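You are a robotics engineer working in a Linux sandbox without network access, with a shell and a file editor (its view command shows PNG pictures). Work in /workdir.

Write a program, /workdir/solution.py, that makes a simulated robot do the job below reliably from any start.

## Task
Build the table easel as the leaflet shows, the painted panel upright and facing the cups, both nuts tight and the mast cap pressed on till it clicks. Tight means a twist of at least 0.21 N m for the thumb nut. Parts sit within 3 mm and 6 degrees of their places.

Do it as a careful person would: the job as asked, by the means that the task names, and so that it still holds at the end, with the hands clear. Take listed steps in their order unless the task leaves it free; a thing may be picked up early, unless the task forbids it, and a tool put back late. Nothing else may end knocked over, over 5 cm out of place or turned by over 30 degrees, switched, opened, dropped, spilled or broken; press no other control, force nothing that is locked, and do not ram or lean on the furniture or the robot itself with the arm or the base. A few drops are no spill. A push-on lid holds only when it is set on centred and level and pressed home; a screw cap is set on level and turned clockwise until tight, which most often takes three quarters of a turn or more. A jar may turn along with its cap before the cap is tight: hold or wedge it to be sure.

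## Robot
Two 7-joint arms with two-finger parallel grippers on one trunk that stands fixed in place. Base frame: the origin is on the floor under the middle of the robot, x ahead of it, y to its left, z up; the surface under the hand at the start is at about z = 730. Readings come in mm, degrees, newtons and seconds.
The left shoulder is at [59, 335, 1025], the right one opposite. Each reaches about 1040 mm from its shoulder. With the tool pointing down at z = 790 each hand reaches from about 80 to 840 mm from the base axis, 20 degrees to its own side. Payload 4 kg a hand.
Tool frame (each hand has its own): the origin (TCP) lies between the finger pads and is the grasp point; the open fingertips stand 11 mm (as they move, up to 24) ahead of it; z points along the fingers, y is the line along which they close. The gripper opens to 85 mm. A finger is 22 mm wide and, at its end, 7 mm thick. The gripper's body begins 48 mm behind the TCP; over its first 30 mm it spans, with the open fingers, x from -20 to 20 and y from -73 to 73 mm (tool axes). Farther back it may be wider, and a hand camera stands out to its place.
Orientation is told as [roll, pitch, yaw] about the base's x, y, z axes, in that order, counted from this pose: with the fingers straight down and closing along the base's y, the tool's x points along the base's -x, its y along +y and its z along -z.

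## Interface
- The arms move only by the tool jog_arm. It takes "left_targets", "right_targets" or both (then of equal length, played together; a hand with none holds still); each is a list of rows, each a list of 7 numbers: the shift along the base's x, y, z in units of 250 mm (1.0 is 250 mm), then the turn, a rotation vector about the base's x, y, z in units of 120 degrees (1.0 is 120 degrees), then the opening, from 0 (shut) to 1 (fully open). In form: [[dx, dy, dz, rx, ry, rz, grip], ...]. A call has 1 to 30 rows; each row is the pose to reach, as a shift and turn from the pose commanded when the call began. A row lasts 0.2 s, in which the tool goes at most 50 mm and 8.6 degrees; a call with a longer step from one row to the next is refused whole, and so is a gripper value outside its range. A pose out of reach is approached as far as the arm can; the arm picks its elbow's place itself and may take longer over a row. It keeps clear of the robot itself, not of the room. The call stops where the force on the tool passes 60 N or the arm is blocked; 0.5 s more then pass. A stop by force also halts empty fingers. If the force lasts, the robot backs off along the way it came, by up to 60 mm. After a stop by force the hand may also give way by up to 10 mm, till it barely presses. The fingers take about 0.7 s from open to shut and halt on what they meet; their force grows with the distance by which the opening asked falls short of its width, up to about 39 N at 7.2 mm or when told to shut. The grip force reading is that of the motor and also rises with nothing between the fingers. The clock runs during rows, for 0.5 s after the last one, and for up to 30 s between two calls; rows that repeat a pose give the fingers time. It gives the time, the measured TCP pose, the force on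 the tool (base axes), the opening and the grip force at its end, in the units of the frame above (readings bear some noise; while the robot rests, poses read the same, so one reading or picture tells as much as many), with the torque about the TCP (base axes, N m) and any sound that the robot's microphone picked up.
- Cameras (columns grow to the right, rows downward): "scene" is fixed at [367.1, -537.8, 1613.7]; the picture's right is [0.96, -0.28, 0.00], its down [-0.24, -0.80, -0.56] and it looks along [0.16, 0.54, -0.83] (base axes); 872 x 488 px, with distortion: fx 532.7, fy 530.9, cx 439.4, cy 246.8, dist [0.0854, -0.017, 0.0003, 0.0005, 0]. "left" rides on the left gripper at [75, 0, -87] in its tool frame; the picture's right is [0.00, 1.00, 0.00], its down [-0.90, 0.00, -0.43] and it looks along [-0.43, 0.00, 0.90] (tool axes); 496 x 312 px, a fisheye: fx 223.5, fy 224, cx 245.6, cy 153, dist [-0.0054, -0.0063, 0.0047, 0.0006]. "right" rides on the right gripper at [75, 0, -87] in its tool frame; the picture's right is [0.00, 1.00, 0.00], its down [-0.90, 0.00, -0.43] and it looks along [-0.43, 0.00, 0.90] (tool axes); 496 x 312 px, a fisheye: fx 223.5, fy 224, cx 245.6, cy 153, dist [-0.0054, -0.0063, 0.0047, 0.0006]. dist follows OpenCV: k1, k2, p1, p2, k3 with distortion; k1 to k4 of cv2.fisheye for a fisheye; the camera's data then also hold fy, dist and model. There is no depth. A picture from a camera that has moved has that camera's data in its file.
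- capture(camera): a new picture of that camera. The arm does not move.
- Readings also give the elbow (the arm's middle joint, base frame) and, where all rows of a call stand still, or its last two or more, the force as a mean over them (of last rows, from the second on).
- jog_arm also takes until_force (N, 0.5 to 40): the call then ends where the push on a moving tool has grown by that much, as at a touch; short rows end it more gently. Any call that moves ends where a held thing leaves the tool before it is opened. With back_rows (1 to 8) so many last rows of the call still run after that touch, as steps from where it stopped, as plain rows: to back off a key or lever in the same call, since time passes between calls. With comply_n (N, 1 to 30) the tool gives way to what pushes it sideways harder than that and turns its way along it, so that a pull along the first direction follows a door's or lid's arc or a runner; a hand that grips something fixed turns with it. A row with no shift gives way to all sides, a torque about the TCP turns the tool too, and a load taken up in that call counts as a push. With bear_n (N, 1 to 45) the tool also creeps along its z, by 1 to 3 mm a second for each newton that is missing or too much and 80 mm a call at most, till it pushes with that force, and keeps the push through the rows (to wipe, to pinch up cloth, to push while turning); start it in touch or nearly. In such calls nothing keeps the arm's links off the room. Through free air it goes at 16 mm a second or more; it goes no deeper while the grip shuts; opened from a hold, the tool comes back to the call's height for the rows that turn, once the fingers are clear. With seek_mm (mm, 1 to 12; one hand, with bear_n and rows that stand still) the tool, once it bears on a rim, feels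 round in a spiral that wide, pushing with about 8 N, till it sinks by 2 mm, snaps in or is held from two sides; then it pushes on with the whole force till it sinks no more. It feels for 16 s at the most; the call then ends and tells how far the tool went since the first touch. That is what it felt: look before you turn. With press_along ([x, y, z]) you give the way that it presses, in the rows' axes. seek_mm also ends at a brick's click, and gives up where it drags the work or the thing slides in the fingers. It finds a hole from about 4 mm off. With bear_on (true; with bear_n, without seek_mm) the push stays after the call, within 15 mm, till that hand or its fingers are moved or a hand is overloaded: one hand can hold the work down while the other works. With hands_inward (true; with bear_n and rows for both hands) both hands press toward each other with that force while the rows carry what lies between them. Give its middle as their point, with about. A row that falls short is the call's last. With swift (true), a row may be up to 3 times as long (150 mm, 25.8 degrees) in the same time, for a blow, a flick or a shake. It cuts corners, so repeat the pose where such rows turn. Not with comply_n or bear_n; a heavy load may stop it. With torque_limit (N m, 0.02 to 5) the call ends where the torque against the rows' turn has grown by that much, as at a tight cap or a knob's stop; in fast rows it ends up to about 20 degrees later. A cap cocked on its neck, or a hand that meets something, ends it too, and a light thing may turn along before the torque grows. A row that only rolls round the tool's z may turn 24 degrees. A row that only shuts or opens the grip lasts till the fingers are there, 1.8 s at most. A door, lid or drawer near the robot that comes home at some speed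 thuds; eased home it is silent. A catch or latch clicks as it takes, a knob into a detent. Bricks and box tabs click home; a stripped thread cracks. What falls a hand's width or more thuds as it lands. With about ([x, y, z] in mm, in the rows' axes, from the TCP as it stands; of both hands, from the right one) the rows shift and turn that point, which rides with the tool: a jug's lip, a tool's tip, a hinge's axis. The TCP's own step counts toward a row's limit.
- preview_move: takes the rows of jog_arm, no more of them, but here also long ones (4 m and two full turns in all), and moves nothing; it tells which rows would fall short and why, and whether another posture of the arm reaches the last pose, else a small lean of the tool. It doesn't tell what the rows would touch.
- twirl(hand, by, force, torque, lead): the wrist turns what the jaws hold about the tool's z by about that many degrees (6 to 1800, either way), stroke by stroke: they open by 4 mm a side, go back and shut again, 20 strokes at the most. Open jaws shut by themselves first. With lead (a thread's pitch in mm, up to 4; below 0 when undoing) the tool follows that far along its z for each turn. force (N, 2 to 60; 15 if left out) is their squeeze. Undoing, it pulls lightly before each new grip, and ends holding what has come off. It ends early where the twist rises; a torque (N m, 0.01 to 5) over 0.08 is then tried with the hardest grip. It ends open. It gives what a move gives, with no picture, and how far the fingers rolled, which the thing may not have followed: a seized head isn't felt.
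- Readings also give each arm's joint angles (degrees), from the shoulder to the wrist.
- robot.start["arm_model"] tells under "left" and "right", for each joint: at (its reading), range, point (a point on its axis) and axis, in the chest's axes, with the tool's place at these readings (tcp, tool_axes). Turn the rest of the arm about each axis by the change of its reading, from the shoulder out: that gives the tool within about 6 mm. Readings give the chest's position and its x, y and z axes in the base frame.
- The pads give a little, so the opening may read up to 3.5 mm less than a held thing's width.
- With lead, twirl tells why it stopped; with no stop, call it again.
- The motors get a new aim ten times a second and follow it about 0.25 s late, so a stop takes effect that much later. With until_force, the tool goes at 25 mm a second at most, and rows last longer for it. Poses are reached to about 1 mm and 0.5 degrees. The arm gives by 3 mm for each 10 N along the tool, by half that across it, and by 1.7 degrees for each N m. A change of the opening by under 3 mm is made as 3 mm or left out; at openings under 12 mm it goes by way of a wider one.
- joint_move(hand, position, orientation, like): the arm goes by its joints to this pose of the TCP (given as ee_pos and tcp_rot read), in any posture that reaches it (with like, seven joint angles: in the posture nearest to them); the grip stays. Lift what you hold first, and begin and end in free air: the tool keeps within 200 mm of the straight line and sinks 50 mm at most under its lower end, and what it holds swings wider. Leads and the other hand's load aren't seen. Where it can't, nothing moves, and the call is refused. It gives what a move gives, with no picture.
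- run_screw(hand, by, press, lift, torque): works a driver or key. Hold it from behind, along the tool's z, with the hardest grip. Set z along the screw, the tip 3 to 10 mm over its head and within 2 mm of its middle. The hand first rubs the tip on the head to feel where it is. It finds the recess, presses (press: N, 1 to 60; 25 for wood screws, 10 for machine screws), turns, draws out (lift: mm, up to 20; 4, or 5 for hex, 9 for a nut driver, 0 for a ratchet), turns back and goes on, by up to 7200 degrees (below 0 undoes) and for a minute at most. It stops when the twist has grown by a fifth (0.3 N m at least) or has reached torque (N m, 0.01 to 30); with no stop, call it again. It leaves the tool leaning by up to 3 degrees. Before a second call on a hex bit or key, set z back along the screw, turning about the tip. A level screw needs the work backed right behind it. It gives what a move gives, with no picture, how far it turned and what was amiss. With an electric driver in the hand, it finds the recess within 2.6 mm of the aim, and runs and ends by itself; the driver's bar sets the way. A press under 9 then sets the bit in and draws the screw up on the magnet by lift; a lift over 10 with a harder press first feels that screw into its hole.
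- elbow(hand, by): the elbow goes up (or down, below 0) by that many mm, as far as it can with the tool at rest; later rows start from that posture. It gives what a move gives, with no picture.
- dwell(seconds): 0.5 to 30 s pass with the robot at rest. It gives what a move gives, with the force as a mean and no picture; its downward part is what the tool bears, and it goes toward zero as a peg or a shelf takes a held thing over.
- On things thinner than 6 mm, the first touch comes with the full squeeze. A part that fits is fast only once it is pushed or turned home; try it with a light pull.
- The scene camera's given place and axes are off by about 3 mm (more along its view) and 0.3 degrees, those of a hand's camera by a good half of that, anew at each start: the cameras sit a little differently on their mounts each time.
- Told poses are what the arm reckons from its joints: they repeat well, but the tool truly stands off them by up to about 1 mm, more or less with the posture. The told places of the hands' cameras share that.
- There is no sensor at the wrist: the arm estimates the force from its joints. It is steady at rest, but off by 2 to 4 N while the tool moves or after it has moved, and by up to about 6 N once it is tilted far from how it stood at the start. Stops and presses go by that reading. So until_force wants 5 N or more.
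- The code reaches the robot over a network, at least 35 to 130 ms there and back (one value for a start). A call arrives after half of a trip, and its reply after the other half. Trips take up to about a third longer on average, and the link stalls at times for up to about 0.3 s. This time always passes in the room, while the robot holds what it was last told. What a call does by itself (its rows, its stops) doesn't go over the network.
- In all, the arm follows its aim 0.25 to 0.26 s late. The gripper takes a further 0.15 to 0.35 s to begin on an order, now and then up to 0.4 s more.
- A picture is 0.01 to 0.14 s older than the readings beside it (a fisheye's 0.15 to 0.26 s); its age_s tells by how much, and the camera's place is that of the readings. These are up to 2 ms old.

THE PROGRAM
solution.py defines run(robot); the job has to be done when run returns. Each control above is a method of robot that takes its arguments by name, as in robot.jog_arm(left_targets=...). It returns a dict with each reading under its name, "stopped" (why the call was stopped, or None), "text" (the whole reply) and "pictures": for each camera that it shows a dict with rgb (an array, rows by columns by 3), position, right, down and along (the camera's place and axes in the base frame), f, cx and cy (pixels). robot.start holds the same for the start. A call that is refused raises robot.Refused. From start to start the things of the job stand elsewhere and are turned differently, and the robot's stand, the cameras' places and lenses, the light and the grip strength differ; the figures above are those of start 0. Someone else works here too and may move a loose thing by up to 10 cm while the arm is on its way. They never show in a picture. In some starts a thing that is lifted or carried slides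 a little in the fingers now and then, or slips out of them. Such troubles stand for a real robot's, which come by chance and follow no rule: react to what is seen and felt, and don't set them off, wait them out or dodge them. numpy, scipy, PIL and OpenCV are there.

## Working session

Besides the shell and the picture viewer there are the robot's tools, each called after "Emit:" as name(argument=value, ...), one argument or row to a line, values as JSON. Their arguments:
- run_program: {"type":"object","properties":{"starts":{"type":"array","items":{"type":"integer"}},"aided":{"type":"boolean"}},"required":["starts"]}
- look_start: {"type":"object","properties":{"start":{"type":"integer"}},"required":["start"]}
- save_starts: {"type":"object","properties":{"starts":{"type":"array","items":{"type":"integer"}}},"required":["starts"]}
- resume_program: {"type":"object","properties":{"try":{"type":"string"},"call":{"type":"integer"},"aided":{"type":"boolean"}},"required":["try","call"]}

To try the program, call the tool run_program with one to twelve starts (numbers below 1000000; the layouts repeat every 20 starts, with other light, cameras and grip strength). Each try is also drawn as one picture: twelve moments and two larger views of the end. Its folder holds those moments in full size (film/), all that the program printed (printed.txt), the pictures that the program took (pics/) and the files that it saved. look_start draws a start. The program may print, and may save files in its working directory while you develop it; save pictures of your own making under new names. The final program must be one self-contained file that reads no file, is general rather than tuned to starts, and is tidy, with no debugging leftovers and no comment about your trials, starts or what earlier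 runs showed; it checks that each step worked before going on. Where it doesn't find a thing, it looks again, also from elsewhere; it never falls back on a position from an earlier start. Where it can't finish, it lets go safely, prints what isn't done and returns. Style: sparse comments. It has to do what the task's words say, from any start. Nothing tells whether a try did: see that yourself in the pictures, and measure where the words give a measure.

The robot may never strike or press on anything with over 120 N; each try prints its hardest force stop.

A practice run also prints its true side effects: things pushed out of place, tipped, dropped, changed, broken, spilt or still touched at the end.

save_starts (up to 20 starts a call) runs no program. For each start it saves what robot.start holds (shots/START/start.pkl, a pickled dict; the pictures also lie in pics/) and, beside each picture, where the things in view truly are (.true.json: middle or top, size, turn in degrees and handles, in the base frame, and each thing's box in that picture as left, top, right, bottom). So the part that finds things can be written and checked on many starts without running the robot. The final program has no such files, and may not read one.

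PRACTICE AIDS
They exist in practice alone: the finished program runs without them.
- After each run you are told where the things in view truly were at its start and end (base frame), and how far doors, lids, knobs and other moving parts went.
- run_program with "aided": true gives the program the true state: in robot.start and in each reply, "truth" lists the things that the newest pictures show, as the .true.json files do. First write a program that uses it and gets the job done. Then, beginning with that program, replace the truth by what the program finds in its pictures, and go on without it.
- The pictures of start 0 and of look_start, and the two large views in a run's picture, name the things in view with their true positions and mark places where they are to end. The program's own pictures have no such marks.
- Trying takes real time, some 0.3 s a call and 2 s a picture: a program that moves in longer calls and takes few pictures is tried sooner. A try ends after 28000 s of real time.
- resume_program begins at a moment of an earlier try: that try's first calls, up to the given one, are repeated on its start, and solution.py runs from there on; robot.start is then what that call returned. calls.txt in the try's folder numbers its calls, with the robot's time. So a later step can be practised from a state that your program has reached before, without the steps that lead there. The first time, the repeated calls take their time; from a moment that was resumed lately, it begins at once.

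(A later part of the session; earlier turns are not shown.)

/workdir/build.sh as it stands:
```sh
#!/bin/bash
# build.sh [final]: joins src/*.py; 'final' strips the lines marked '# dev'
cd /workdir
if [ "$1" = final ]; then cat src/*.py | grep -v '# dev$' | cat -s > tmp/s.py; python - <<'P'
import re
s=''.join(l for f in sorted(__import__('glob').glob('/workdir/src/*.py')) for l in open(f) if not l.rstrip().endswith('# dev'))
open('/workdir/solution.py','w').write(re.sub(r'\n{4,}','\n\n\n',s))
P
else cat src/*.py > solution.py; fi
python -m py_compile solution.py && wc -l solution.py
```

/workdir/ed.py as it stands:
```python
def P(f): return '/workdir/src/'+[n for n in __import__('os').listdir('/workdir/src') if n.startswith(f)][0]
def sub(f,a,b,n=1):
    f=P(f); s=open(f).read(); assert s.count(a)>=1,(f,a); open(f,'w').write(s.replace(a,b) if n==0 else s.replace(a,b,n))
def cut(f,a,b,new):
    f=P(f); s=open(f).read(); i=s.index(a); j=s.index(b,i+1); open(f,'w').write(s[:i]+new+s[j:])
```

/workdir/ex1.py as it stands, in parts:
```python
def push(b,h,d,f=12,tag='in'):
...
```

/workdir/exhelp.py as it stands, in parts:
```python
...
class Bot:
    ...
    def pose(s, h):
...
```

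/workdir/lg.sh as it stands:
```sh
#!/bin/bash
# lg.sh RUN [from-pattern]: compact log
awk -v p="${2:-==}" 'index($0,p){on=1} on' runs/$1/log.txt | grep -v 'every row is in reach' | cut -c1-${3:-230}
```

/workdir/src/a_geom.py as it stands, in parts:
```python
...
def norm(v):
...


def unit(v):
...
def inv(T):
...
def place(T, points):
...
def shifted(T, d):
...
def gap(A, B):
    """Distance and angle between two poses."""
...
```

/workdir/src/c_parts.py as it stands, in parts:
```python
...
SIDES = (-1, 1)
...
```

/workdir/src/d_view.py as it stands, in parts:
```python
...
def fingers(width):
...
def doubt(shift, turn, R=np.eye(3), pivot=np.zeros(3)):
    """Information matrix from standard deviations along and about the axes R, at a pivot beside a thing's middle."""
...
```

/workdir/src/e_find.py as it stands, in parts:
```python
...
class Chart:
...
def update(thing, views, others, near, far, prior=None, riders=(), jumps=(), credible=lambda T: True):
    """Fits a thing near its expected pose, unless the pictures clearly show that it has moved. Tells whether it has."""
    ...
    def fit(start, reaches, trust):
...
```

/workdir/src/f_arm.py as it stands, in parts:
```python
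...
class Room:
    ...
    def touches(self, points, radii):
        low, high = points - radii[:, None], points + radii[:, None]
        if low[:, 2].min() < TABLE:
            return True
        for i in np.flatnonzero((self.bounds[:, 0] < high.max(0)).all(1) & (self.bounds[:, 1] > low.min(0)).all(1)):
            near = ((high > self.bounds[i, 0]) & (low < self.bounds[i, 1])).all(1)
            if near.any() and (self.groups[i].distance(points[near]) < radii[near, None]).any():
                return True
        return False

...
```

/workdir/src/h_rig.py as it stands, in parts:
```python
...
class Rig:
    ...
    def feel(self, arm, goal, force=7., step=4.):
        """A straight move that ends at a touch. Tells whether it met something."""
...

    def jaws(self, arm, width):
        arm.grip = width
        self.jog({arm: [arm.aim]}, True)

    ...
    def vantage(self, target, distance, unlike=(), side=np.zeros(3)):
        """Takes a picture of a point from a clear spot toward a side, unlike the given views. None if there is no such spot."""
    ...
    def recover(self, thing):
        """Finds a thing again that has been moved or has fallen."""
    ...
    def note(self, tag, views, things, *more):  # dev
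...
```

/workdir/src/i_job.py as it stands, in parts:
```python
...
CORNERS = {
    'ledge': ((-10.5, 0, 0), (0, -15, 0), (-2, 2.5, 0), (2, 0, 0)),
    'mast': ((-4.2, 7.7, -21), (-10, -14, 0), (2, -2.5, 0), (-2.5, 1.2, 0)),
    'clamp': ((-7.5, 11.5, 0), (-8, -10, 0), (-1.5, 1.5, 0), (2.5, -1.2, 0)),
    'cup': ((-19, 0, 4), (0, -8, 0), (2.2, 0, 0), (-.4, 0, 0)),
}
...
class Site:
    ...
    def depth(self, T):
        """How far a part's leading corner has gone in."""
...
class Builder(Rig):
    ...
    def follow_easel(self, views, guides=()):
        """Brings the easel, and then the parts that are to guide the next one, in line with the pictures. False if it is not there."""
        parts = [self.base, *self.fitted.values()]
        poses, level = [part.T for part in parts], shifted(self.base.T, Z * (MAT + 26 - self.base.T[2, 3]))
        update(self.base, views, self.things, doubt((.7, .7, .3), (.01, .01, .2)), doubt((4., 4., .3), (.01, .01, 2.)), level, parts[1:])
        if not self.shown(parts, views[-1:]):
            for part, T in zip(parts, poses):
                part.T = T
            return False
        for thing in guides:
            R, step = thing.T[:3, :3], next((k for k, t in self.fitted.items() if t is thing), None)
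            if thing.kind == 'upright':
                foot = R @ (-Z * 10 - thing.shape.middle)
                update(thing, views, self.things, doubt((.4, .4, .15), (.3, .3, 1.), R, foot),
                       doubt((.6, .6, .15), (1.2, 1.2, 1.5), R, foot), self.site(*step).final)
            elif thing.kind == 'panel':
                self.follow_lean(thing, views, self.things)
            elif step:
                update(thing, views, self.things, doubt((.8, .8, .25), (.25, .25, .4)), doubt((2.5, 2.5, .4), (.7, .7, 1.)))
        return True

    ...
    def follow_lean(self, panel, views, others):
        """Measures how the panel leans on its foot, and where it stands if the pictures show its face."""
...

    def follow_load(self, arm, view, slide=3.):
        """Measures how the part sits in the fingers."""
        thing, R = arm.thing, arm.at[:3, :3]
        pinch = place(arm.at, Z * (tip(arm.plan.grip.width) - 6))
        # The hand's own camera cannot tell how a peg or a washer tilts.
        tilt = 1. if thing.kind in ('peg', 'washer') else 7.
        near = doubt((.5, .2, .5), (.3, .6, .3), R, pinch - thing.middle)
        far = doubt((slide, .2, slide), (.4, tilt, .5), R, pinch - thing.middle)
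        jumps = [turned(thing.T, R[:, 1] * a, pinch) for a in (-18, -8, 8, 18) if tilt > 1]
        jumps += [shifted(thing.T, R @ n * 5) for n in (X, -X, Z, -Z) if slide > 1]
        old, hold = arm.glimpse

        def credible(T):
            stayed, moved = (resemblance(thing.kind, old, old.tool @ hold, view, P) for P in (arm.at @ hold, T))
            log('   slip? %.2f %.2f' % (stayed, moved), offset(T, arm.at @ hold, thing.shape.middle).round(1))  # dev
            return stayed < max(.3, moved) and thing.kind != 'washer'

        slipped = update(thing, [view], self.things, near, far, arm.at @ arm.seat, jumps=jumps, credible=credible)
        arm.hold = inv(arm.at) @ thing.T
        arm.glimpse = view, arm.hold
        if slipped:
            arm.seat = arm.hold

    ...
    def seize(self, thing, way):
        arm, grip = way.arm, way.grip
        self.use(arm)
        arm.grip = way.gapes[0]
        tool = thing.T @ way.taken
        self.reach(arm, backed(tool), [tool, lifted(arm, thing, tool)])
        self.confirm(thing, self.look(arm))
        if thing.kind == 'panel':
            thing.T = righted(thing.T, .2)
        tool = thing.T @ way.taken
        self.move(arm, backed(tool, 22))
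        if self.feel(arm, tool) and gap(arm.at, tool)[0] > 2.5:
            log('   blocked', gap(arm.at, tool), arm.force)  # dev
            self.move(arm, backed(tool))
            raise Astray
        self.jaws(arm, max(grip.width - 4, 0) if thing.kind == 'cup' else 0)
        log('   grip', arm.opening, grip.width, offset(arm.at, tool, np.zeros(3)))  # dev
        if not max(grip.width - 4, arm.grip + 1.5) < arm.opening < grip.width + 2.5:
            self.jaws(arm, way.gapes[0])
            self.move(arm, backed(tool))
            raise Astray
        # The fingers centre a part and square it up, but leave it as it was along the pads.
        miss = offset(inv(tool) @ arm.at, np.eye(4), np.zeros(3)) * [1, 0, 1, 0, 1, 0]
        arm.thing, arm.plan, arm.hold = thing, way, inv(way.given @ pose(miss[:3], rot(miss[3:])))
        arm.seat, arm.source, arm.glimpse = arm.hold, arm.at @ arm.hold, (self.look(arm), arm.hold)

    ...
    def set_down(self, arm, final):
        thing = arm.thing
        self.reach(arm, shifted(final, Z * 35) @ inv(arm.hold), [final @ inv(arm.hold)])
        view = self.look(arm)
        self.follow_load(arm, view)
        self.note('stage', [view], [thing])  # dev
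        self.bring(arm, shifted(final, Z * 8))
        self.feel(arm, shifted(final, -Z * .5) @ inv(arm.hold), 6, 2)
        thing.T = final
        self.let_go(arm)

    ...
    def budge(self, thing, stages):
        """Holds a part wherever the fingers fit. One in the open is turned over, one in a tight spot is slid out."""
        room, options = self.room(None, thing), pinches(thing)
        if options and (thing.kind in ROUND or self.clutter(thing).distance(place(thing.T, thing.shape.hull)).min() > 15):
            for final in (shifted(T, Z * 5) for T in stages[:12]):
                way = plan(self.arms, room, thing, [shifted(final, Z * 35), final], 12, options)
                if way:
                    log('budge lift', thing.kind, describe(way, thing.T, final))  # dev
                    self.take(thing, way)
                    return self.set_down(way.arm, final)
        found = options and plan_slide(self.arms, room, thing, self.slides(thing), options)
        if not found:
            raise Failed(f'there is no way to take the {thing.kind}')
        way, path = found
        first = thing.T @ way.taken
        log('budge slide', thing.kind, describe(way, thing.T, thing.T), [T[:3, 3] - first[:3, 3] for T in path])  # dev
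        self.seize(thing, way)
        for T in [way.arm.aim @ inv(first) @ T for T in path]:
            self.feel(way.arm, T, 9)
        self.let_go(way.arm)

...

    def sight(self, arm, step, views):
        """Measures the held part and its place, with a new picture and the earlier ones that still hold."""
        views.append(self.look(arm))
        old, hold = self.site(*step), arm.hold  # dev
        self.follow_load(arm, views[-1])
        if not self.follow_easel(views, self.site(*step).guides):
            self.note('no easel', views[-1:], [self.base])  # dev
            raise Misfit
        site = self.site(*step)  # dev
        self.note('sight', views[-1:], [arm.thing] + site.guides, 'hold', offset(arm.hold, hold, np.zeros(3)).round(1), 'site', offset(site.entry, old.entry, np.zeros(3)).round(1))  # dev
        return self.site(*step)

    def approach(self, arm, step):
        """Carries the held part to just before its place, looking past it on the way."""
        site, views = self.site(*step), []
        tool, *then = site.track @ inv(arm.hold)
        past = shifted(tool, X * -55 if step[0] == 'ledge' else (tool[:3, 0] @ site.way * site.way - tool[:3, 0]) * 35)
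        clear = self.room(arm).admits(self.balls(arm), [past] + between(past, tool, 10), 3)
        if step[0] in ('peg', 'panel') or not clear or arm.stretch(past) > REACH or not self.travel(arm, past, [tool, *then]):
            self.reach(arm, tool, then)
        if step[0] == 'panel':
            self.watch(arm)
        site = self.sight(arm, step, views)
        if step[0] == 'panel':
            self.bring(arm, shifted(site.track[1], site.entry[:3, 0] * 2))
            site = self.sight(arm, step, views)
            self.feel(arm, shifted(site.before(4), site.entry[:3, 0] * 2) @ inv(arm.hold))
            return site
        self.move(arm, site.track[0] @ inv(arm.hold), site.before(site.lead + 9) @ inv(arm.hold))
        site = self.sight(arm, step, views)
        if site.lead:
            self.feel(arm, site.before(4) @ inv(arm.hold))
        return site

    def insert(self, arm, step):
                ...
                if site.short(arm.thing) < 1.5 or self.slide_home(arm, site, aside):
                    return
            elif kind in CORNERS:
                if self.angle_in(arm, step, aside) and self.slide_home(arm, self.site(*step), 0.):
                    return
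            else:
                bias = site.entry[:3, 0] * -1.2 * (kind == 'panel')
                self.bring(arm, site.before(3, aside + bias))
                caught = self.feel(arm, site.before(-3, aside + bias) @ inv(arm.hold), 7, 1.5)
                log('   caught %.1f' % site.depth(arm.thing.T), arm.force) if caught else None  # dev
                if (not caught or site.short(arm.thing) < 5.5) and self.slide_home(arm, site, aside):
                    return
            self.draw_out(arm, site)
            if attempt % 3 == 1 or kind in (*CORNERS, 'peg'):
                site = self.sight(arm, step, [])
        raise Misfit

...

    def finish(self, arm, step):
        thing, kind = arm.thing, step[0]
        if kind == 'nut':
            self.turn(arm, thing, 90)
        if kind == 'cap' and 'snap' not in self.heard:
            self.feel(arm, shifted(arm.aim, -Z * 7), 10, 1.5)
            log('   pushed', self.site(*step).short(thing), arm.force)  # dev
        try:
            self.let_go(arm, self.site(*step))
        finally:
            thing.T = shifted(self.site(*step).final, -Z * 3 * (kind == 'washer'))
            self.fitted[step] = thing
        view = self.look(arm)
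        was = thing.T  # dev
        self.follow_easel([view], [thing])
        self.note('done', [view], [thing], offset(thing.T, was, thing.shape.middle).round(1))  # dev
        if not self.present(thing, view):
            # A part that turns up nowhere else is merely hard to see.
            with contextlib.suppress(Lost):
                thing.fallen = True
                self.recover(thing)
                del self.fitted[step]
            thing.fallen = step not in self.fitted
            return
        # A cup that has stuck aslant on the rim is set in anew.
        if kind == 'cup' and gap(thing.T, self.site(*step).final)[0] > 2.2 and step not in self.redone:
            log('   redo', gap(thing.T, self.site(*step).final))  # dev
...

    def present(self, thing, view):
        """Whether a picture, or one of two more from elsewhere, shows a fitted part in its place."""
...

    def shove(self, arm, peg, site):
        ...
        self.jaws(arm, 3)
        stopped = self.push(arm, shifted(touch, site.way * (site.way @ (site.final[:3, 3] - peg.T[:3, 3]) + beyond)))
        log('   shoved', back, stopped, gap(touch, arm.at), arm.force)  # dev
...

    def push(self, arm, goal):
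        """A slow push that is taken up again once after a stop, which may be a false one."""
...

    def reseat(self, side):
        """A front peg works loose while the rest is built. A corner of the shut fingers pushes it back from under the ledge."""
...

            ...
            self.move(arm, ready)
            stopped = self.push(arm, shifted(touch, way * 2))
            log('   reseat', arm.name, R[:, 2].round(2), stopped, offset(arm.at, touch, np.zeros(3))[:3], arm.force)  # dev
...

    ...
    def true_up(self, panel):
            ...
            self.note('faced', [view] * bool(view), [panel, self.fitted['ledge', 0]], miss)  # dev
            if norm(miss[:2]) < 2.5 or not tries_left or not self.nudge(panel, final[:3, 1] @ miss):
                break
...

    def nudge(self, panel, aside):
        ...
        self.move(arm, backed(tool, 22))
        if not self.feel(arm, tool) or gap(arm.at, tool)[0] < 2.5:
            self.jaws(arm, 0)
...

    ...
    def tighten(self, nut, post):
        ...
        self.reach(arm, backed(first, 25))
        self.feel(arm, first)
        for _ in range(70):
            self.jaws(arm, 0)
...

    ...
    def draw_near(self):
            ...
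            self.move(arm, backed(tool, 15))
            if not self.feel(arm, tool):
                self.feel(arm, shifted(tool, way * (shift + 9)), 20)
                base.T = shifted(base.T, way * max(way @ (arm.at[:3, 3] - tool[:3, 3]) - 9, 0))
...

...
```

```bash
cd /workdir && python3 nv.py 025_start50 115,116 620 150; ./lg.sh 025_start45 "('panel" 230 | awk '/== \(.clamp/{exit} {print}' | grep -v "unwound\|^   miss\|STOP"; ./lg.sh 025_start51 "('panel" 230 | awk '/== \(.clamp/{exit} {print}' | grep -v "unwound\|^   miss\|STOP"
```

```text
== ('panel', 0) t=830.0 cpu=81 mem=175
plan ('panel', 0) right w4 [  0. -36. 138.] c14.7 (z[ 0.1 -0.  -1. ] x[-0. -1.  0.] s550) (z[-0. -0. -1.] x[ 0. -1.  0.] s648) (18, 18)
   moved panel 83 146 277 1 [-2.   0.7 -0.1 -0.  -1.5  0.2]
839 take #[91] panel m0.85 e[-0.4  0.5  0.7] t5/5 [-2.   0.7 -0.1 -0.  -1.5  0.2]
   grip 4.0 4 [ 0.6   0.15  0.14  0.    0.08 -0.14]
861 watch #[93] panel m0.44 e[-0.9  1.9  2.6] t2/4 ledge m0.70 e[0.3 0.7 0.3] t0/1 [-0.7 -2.1 -2.7 -1.8  0.2 -0. ]
   slip? 0.70 0.68 [ 0.3 -4.5 -3.5 -3.5 -0.2 -0.1]
871 sight #[94] panel m0.69 e[-0.3  3.8  5.3] t0/4 ledge m0.60 e[ 0.7 -0.8  0.4] t0/1 hold [ 0.1 -0.   0.   0.   0.1  0.1] site [ 0.4 -1.5  0.  -0.   0.  -0.1]
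873 sight #[95] panel m0.70 e[-0.4  4.2  5.2] t0/4 ledge m0.48 e[ 0.7 -1.8  0.4] t0/1 hold [-0.1 -0.  -0.   0.  -0.  -0.1] site [-0.  -1.  -0.   0.   0.  -0.2]
   caught -1.9 [0.  0.9 1.4]
   home False left 2.0 off [ 1.2 -1.6  0. ] [-0.9  1.7  5.1] [-0.3   0.07  0.21]
   moved panel 14 142 227 3 [-3.3 -1.3 -0.   0.1 -2.4  0.3]
887 done #[96] panel m0.85 e[-0.2  0.4  0.4] t2/2 [-3.4 -1.3 -0.   0.1 -2.4  0.3]
== ('panel', 0) t=812.1 cpu=60 mem=183
plan ('panel', 0) right w4 [  0. -36. 138.] c14.7 (z[ 0.1 -0.  -1. ] x[-0. -1.  0.] s546) (z[-0. -0. -1.] x[ 0. -1.  0.] s623) (18, 18)
   moved panel 25 131 274 1 [-2.2  1.5 -0.1  0.1 -1.4  0.1]
822 take #[94] panel m0.75 e[-0.4  1.6  1.4] t5/5 [-2.2  1.5 -0.1  0.1 -1.4  0.1]
   grip 4.1 4 [-0.08 -0.3   0.88  0.03  0.17  0.15]
843 watch #[96] panel m0.64 e[0.4 1.4 2. ] t2/2 ledge m0.75 e[0.9 1.5 0.3] t0/1 [ 0.7 -1.8 -1.5 -2.  -0.2 -0. ]
   slip? 0.77 0.76 [ 0.2 -2.8 -2.8 -4.3 -0.2 -0. ]
853 sight #[97] panel m0.71 e[-0.2  3.1  3.4] t0/2 ledge m0.71 e[0.6 0.8 0.4] t0/1 hold [-0.2 -0.3  0.1  0.1 -0.3  0. ] site [-0.3 -0.6  0.1  0.   0.  -0.4]
854 sight #[98] panel m0.73 e[-0.5  2.5  2.8] t1/2 ledge m0.63 e[0.3 0.9 0.4] t0/1 hold [ 1.5  0.7  0.3 -0.3  0.6 -0.1] site [-0.3  0.2  0.  -0.   0.  -0.2]
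   home False left 3.5 off [ 0.5  0.2 -0. ] [-0.3 -0.7  6.4] [0.04 0.24 0.13]
   home False left 3.3 off [ 0.8  0.4 -0. ] [-0.8 -0.9  6. ] [0.13 0.17 0.17]
   moved panel -20 106 284 1 [-4.2 -3.6 -0.1  0.4 -3.3  0.3]
867 done #[99] panel m0.75 e[-0.7  0.1  0.4] t3/4 [-4.6 -3.2 -0.   0.4 -3.3  0.3]
```

View /workdir/tmp/a.png

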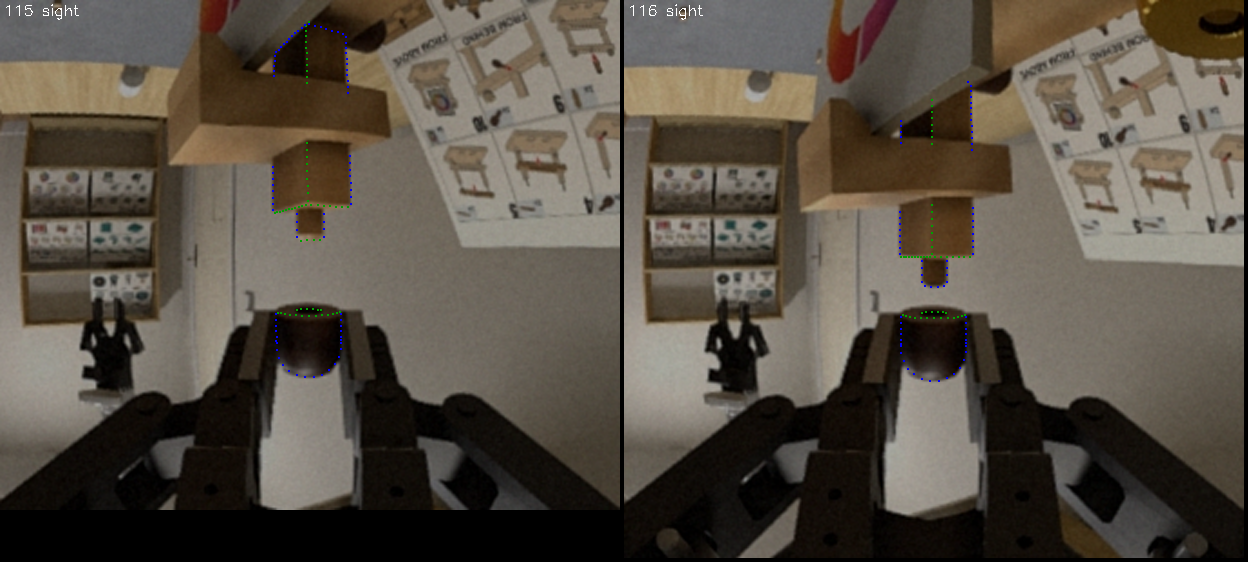

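```bash
cd /workdir && python3 - <<'EOF'
from ed import *
# (a) false stops
cut('i','    def push(self, arm, goal):','    def reseat(','')
sub('h','''    def jaws(self, arm, width):''','''    def push(self, arm, goal, force=7., step=4.):
        """The same, but the force reading is unsteady, so a stop counts only if it comes again at the same place."""
        stopped = self.feel(arm, goal, force, step)
        for _ in range(3):
            if stopped and gap(arm.at, goal)[0] > .8:
                before, stopped = arm.at, self.feel(arm, goal, force + 1, min(step, 2))
                if gap(arm.at, before)[0] < 1.5:
                    break
        return stopped

    def jaws(self, arm, width):''')
sub('i',"if self.feel(arm, tool) and gap(arm.at, tool)[0] > 2.5:","if self.push(arm, tool) and gap(arm.at, tool)[0] > 2.5:")
sub('i',"self.feel(arm, shifted(final, -Z * .5) @ inv(arm.hold), 6, 2)","self.push(arm, shifted(final, -Z * .5) @ inv(arm.hold), 6, 2)")
sub('i',"+ beyond)))","+ beyond)), 8, 2)")
sub('i',"self.push(arm, shifted(touch, way * 2))","self.push(arm, shifted(touch, way * 2), 8, 2)")
sub('i',"if not self.feel(arm, tool) or gap(arm.at, tool)[0] < 2.5:","if not self.push(arm, tool) or gap(arm.at, tool)[0] < 2.5:")
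sub('i',"        self.feel(arm, first)\n","        self.push(arm, first)\n")
sub('i',"            if not self.feel(arm, tool):\n","            if not self.push(arm, tool):\n")
sub('i',"            self.feel(way.arm, T, 9)\n","            self.push(way.arm, T, 9)\n")
sub('i',"            self.feel(arm, shifted(site.before(4), site.entry[:3, 0] * 2) @ inv(arm.hold))","            self.push(arm, shifted(site.before(4), site.entry[:3, 0] * 2) @ inv(arm.hold))")
# (b) catches
sub('i',"""                caught = self.feel(arm, site.before(-3, aside + bias) @ inv(arm.hold), 7, 1.5)
""","""                stopped = self.feel(arm, site.before(-3.5, aside + bias) @ inv(arm.hold), 7, 1.5)
                caught = stopped or site.depth(arm.thing.T) < 1.9
""")
sub('i',"""            if attempt % 3 == 1 or kind in (*CORNERS, 'peg'):
                site = self.sight(arm, step, [])
""","""            if attempt % 3 == 1 or kind in (*CORNERS, 'peg', 'upright'):
                site = self.sight(arm, step, [], kind == 'upright')
""")
sub('i',"""    def sight(self, arm, step, views):""","""    def sight(self, arm, step, views, jolted=False):""")
sub('i',"        self.follow_load(arm, views[-1])\n","        self.follow_load(arm, views[-1], jolted=jolted)\n")
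sub('i','''    def follow_load(self, arm, view, slide=3.):
        """Measures how the part sits in the fingers."""''','''    def follow_load(self, arm, view, slide=3., jolted=False):
        """Measures how the part sits in the fingers. A jolt is likely to have turned it there."""''')
sub('i',"near = doubt((.5, .2, .5), (.3, .6, .3), R, pinch - thing.middle)","near = doubt((.5, .2, .5), (.3, 3. if jolted else .6, .3), R, pinch - thing.middle)")
sub('i',"        if slipped:\n            arm.seat = arm.hold","        if slipped or jolted:\n            arm.seat = arm.hold")
# (c) peg check
cut('i',"        if not self.present(thing, view):\n            # A part","        # A cup that has stuck","        if not self.vouch(step, view):\n            return\n")
sub('i','''    def present(self, thing, view):''','''    def vouch(self, step, view):
        """Whether a fitted part is in its place. If it is not, it is looked for and counts as loose again."""
        thing = self.fitted[step]
        if not self.present(thing, view):
            # A part that turns up nowhere else is merely hard to see.
            with contextlib.suppress(Lost):
                thing.fallen = True
                self.recover(thing)
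                del self.fitted[step]
        return step in self.fitted

    def present(self, thing, view):''')
sub('i',"""                return True
            track = self.site(*step).track
""","""                return True
            if thing.kind == 'ledge':
                self.check_pegs()
            track = self.site(*step).track
""")
sub('i','''    def finish(self, arm, step):''','''    def check_pegs(self):
        """Makes sure that the pegs which are to bear the ledge have stayed in."""
        pegs = [self.fitted['peg', side] for side in SIDES]
        view = self.vantage((pegs[0].middle + pegs[1].middle) / 2, 220, side=unit(Z - X) / 2)
        if view and self.follow_easel([view], pegs):
            self.note('pegs', [view], pegs)  # dev
            for side in SIDES:
                if not self.vouch(('peg', side), view):
                    self.fit(('peg', side))

    def finish(self, arm, step):''')
# (d) mast prior, peg along its axis
sub('i',"""            elif thing.kind == 'panel':
                self.follow_lean(thing, views, self.things)
""","""            elif thing.kind == 'mast':
                foot = R @ (-Z * 10 - thing.shape.middle)
                update(thing, views, self.things, doubt((.6, .6, .25), (.6, .8, .6), R, foot),
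                       doubt((1., 1., .3), (1., 1.2, 1.2), R, foot), self.site(*step).final)
            elif thing.kind == 'peg':
                update(thing, views, self.things, doubt((.4, .4, 1.), .5, R), doubt((.4, .4, 8.), 2., R),
                       self.site(*step).final, jumps=[thing.T @ pose(Z * -d) for d in (5, 10, 15)])
            elif thing.kind == 'panel':
                self.follow_lean(thing, views, self.things)
""")
sub('i',"if norm(miss[:2]) < 2.5 or not tries_left","if norm(miss[:2] * [1, 1.3]) < 2.5 or not tries_left")
EOF
./build.sh; grep -n "def doubt" -A10 src/d_view.py; cat t40.py; cat nv.py | head -50
```

```text
2643 solution.py
194:def doubt(shift, turn, R=np.eye(3), pivot=np.zeros(3)):
195-    """Information matrix from standard deviations along and about the axes R, at a pivot beside a thing's middle."""
196-    link = np.kron(np.eye(2), R.T) @ leverage(pivot)
197-    return link.T @ np.diag(np.r_[np.broadcast_to(shift, 3), np.broadcast_to(turn, 3)] ** -2.) @ link
198-
199-
200-def weighted(view, points, across, numbers, about, reach, step, rough):
201-    """Normal equations for the shift and turn that bring points onto the picture's edges. Each edge may be off as a whole."""
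202-    found, strength, scale = view.edges(points, across, reach)
203-    weight = ramp(strength, 2.5, 10.5) / (1 + (found / (.3 * reach)) ** 2)
204-    weight = np.sqrt(weight * np.minimum(1, scale * step / 4)) / .5
# Monte Carlo: a part is moved or dropped somewhere; can the program still fit it?  t40.py RUN N seed [kinds]
import dev
from dev import *
src=open('t13.py').read(); exec(src[src.index('VERB='):src.index('for n in map(int')].replace("VERB=len(sys.argv)<3","VERB=os.environ.get('V')").replace("elif s.startswith('restage')","elif s.startswith('budge'): out.append('B'+s.split()[1][0])\n    elif s.startswith('restage')"))
s2=open('devrun.py').read(); import pickle as _pk; exec(s2[s2.index('def _load'):s2.index('_fit0=')])
run,N,seed=sys.argv[1],int(sys.argv[2]),int(sys.argv[3]); kinds=sys.argv[4:]
def flatten(s,t):
    f=levelled(t,s.things,True)
    if f: t.T=f.T
    elif t.kind!='washer': t.T=shifted(t.T,Z*(MAT-place(t.T,t.shape.hull)[:,2].min()))
Sim.recover=flatten
Sim.seize=lambda s,thing,way:(setattr(s,'width',way.grip.width),setattr(s,'target',thing),setattr(s,'spun',0),Builder.seize(s,thing,way))
class Done(Exception): pass
def ins(s,arm,step): raise Done
Sim.insert=ins
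def scatter(b,t,rng,step):
    others=[o for o in b.things if o is not t]; solids=Solids.join(o.shape.bulk.moved(o.T) for o in others if o.kind not in('mat',))
    mode=rng.choice(['moved','source','transit'])
    for _ in range(3000):
        if mode=='moved':
            R=t.T[:3,:3]; a=rng.uniform(0,6.28); p=t.middle+rng.uniform(30,100)*np.array([np.cos(a),np.sin(a),0])
            if abs(R[2]).max()<.995: R=usual_rest(t.kind)
        else:
            if t.kind=='clamp': rests=[usual_rest('clamp'),rot(X*180),rot(X*90),rot(X*-90),rot(Y*-90),rot(Y*90)]
            elif t.kind in ROUND: rests={'peg':[rot(Y*98)]*4+[LEVEL],'washer':[LEVEL],'nut':[LEVEL,rot(Y*180),LYING],'cap':[LEVEL,LYING,LYING],'cup':[LEVEL,LYING,rot(Y*180)]}[t.kind]
            elif t.kind in('upright','mast'): rests=[LYING,rot(X*90)@LYING]
            else: rests=[rot(Y*a) for a in ((0,0,90,180,270) if t.kind=='rail' else (0,0,0,-90,90))]
            R=rot(Z*rng.uniform(0,360))@rests[rng.integers(len(rests))]
            goal=b.site(*step).final[:3,3]; k=rng.uniform(0,1) if mode=='transit' else 0
            p=t.middle*(1-k)+goal*k+rng.normal(0,30 if mode=='transit' else 45,3)
        T=pose((p-R@t.shape.middle)*[1,1,0],R); hull=place(T,t.shape.hull); g=ground(hull,others,.1); gm=ground(place(T,t.shape.middle)[None],others,.1)[0]
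        if g.max()>gm+1: continue
        if mode=='moved' and gm>MAT+5: continue
        if place(inv(b.mat.T),hull)[:,0].min()<-190: continue
        T=shifted(T,Z*(gm-hull[:,2].min())); pts=place(T,np.vstack([t.shape.hull,t.shape.faces[:,0]]))
        use=[o for o in others if o.kind!='mat' and not(o.kind=='base' and gm>MAT+5)]
        d=Solids.join(o.shape.bulk.moved(o.T) for o in use).distance(pts).min()
        if Solids.join(o.shape.bulk.moved(o.T) for o in use).distance(place(T,t.shape.middle)+np.outer(np.arange(10,250,5),Z)).min()<0: continue
        if d>(8 if mode=='moved' else 0): t.T=T; t.fallen=mode!='moved'; return mode,d
    return None,0
n=int(run.split('start')[1]); res={}
for i in range(N):
    if os.environ.get('I') and i!=int(os.environ['I']): continue
    rng=np.random.default_rng(seed*1000+i)
    steps=[s for s in STEPS if s[0]!='panel' and (not kinds or s[0] in kinds)]; step=steps[rng.integers(len(steps))]
    r=Robot(); r.start=pickle.load(open('shots/%d/start.pkl'%n,'rb')); b=r.b=Sim(r); _load(b,'runs/%s/states.pkl'%run,step); b.pics=0; b.target=b.mat; b.width=0; out.clear()
    for a in b.arms: a.q,a.aim,a.at=a.home,a.rest,a.rest
    fin=b.site(*step).final; t=min(b.loose(step[0]),key=lambda t:norm(t.middle-fin[:3,3]))
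    for o in b.loose(step[0]):
        if o is not t: o.kind='x'+o.kind
    mode,d=scatter(b,t,rng,step); t0=time.time(); where='%s d%.0f at %s z%s'%(mode,d,place(inv(b.base.T),t.middle).round(),t.T[:3,2].round(1))
    if not mode: continue
    try: b.fit(step)
    except Done: k='ok'
    except Failed as e: k='FAIL '+str(e)[:26]
    o=[x for x in out if x!='SHORT']; res.setdefault(k[:4]+('B' if any(x[0]=='B' for x in o) else ''),[]).append(step[0])
    if k!='ok' or any(x[0]=='B' for x in o) or any('HIT' in x for x in o): print(run[4:],i,step,where,o,k,'%.0fs'%(time.time()-t0),flush=True)
print(run,{k:len(v) for k,v in res.items()})
# helpers to replay the notes of a run
from dev import *
class N: pass
def notes(run):
    out=[]; M={}
    with open('/workdir/runs/%s/notes.pkl'%run,'rb') as f:
        while True:
            try: d=pickle.load(f)
            except EOFError: break
            focal,centre,bend,told,err,grey=d['cam']; m=Mount(); m.grey=grey
            pic=dict(rgb=cv2.imdecode(d['png'],1),f=focal[0],fy=focal[1],cx=centre[0],cy=centre[1],dist=bend,position=told[:3,3],right=told[:3,0],down=told[:3,1],along=told[:3,2])
            v=View(pic,d['tool'],d['width'],m); m.error=err; m.grey=v.grey=grey; v.truth=d['truth']; v.number=d['n']; v.tag=d['tag']; v.before=d.get('before')
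            v.things=[Thing(k,T) for k,T,_ in d['things']]; v.focus=[t for t,x in zip(v.things,d['things']) if x[2]]
            out.append(v)
    return out
def pick(V,n): return [v for v in V if v.number==n][-1]
def show(run,nums,size=560,pad=25,extra=()):
    V=notes(run); ims=[]
    for n in nums:
        v=pick(V,n); im=draw(v,v.focus+[t for t in v.things if t.kind in extra],crop=v.focus[:1],others=v.things,pad=pad,size=size).copy()
        cv2.putText(im,'%d %s'%(n,v.tag),(3,15),0,.5,(255,255,255),1); ims.append(im)
    sheet(ims)
if __name__=='__main__':
    show(sys.argv[1],list(map(int,sys.argv[2].split(','))),*map(int,sys.argv[3:]))
```

```bash
cd /workdir && ls && wc -l src/*.py && cat build.sh trial.py all13.sh
```

```text
__pycache__
all10.sh
all13.sh
anom.sh
base.py
build.sh
dev.py
devrun.py
ed.py
ex1.py
ex2.py
ex3.py
exhelp.py
exp_corner.py
exp_nut.py
kin.py
lg.sh
log.txt
mont.py
nv.py
pics
rect.py
runs
shots
show.sh
showall.sh
solution.py
src
start0
t1.py
t10.py
t11.py
t12.py
t13.py
t14.py
t15.py
t2.py
t20.py
t21.py
t22.py
t23.py
t24.py
t25.py
t26.py
t27.py
t28.py
t29.py
t3.py
t30.py
t31.py
t32.py
t33.py
t34.py
t35.py
t4.py
t40.py
t41.py
t42.py
t43.py
t44.py
t45.py
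t46.py
t5.py
t6.py
t7.py
t8.py
t9.py
tmp
trial.py
truth.py
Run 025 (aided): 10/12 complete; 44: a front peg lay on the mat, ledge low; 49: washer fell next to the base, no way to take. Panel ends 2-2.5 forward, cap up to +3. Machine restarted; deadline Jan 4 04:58
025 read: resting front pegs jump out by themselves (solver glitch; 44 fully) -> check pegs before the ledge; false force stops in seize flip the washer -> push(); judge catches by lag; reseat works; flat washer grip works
   107 src/a_geom.py
   188 src/b_shape.py
    71 src/c_parts.py
   268 src/d_view.py
   300 src/e_find.py
   190 src/f_arm.py
   201 src/g_plan.py
   346 src/h_rig.py
   972 src/i_job.py
  2643 total
#!/bin/bash
# build.sh [final]: joins src/*.py; 'final' strips the lines marked '# dev'
cd /workdir
if [ "$1" = final ]; then cat src/*.py | grep -v '# dev$' | cat -s > tmp/s.py; python - <<'P'
import re
s=''.join(l for f in sorted(__import__('glob').glob('/workdir/src/*.py')) for l in open(f) if not l.rstrip().endswith('# dev'))
open('/workdir/solution.py','w').write(re.sub(r'\n{4,}','\n\n\n',s))
P
else cat src/*.py > solution.py; fi
python -m py_compile solution.py && wc -l solution.py
G=globals(); exec(open('/workdir/devrun.py').read(), G)
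n=_START.get(round(robot.start['left_ee_pos'][0],1))
log('start',n)
#!/bin/bash
python t13.py 0 2 4 6 8 10 12 14 16 18 > tmp/p0.txt 2>&1 &
python t13.py 1 3 5 7 9 11 13 15 17 19 > tmp/p1.txt 2>&1; wait; sort -n tmp/p0.txt tmp/p1.txt
```

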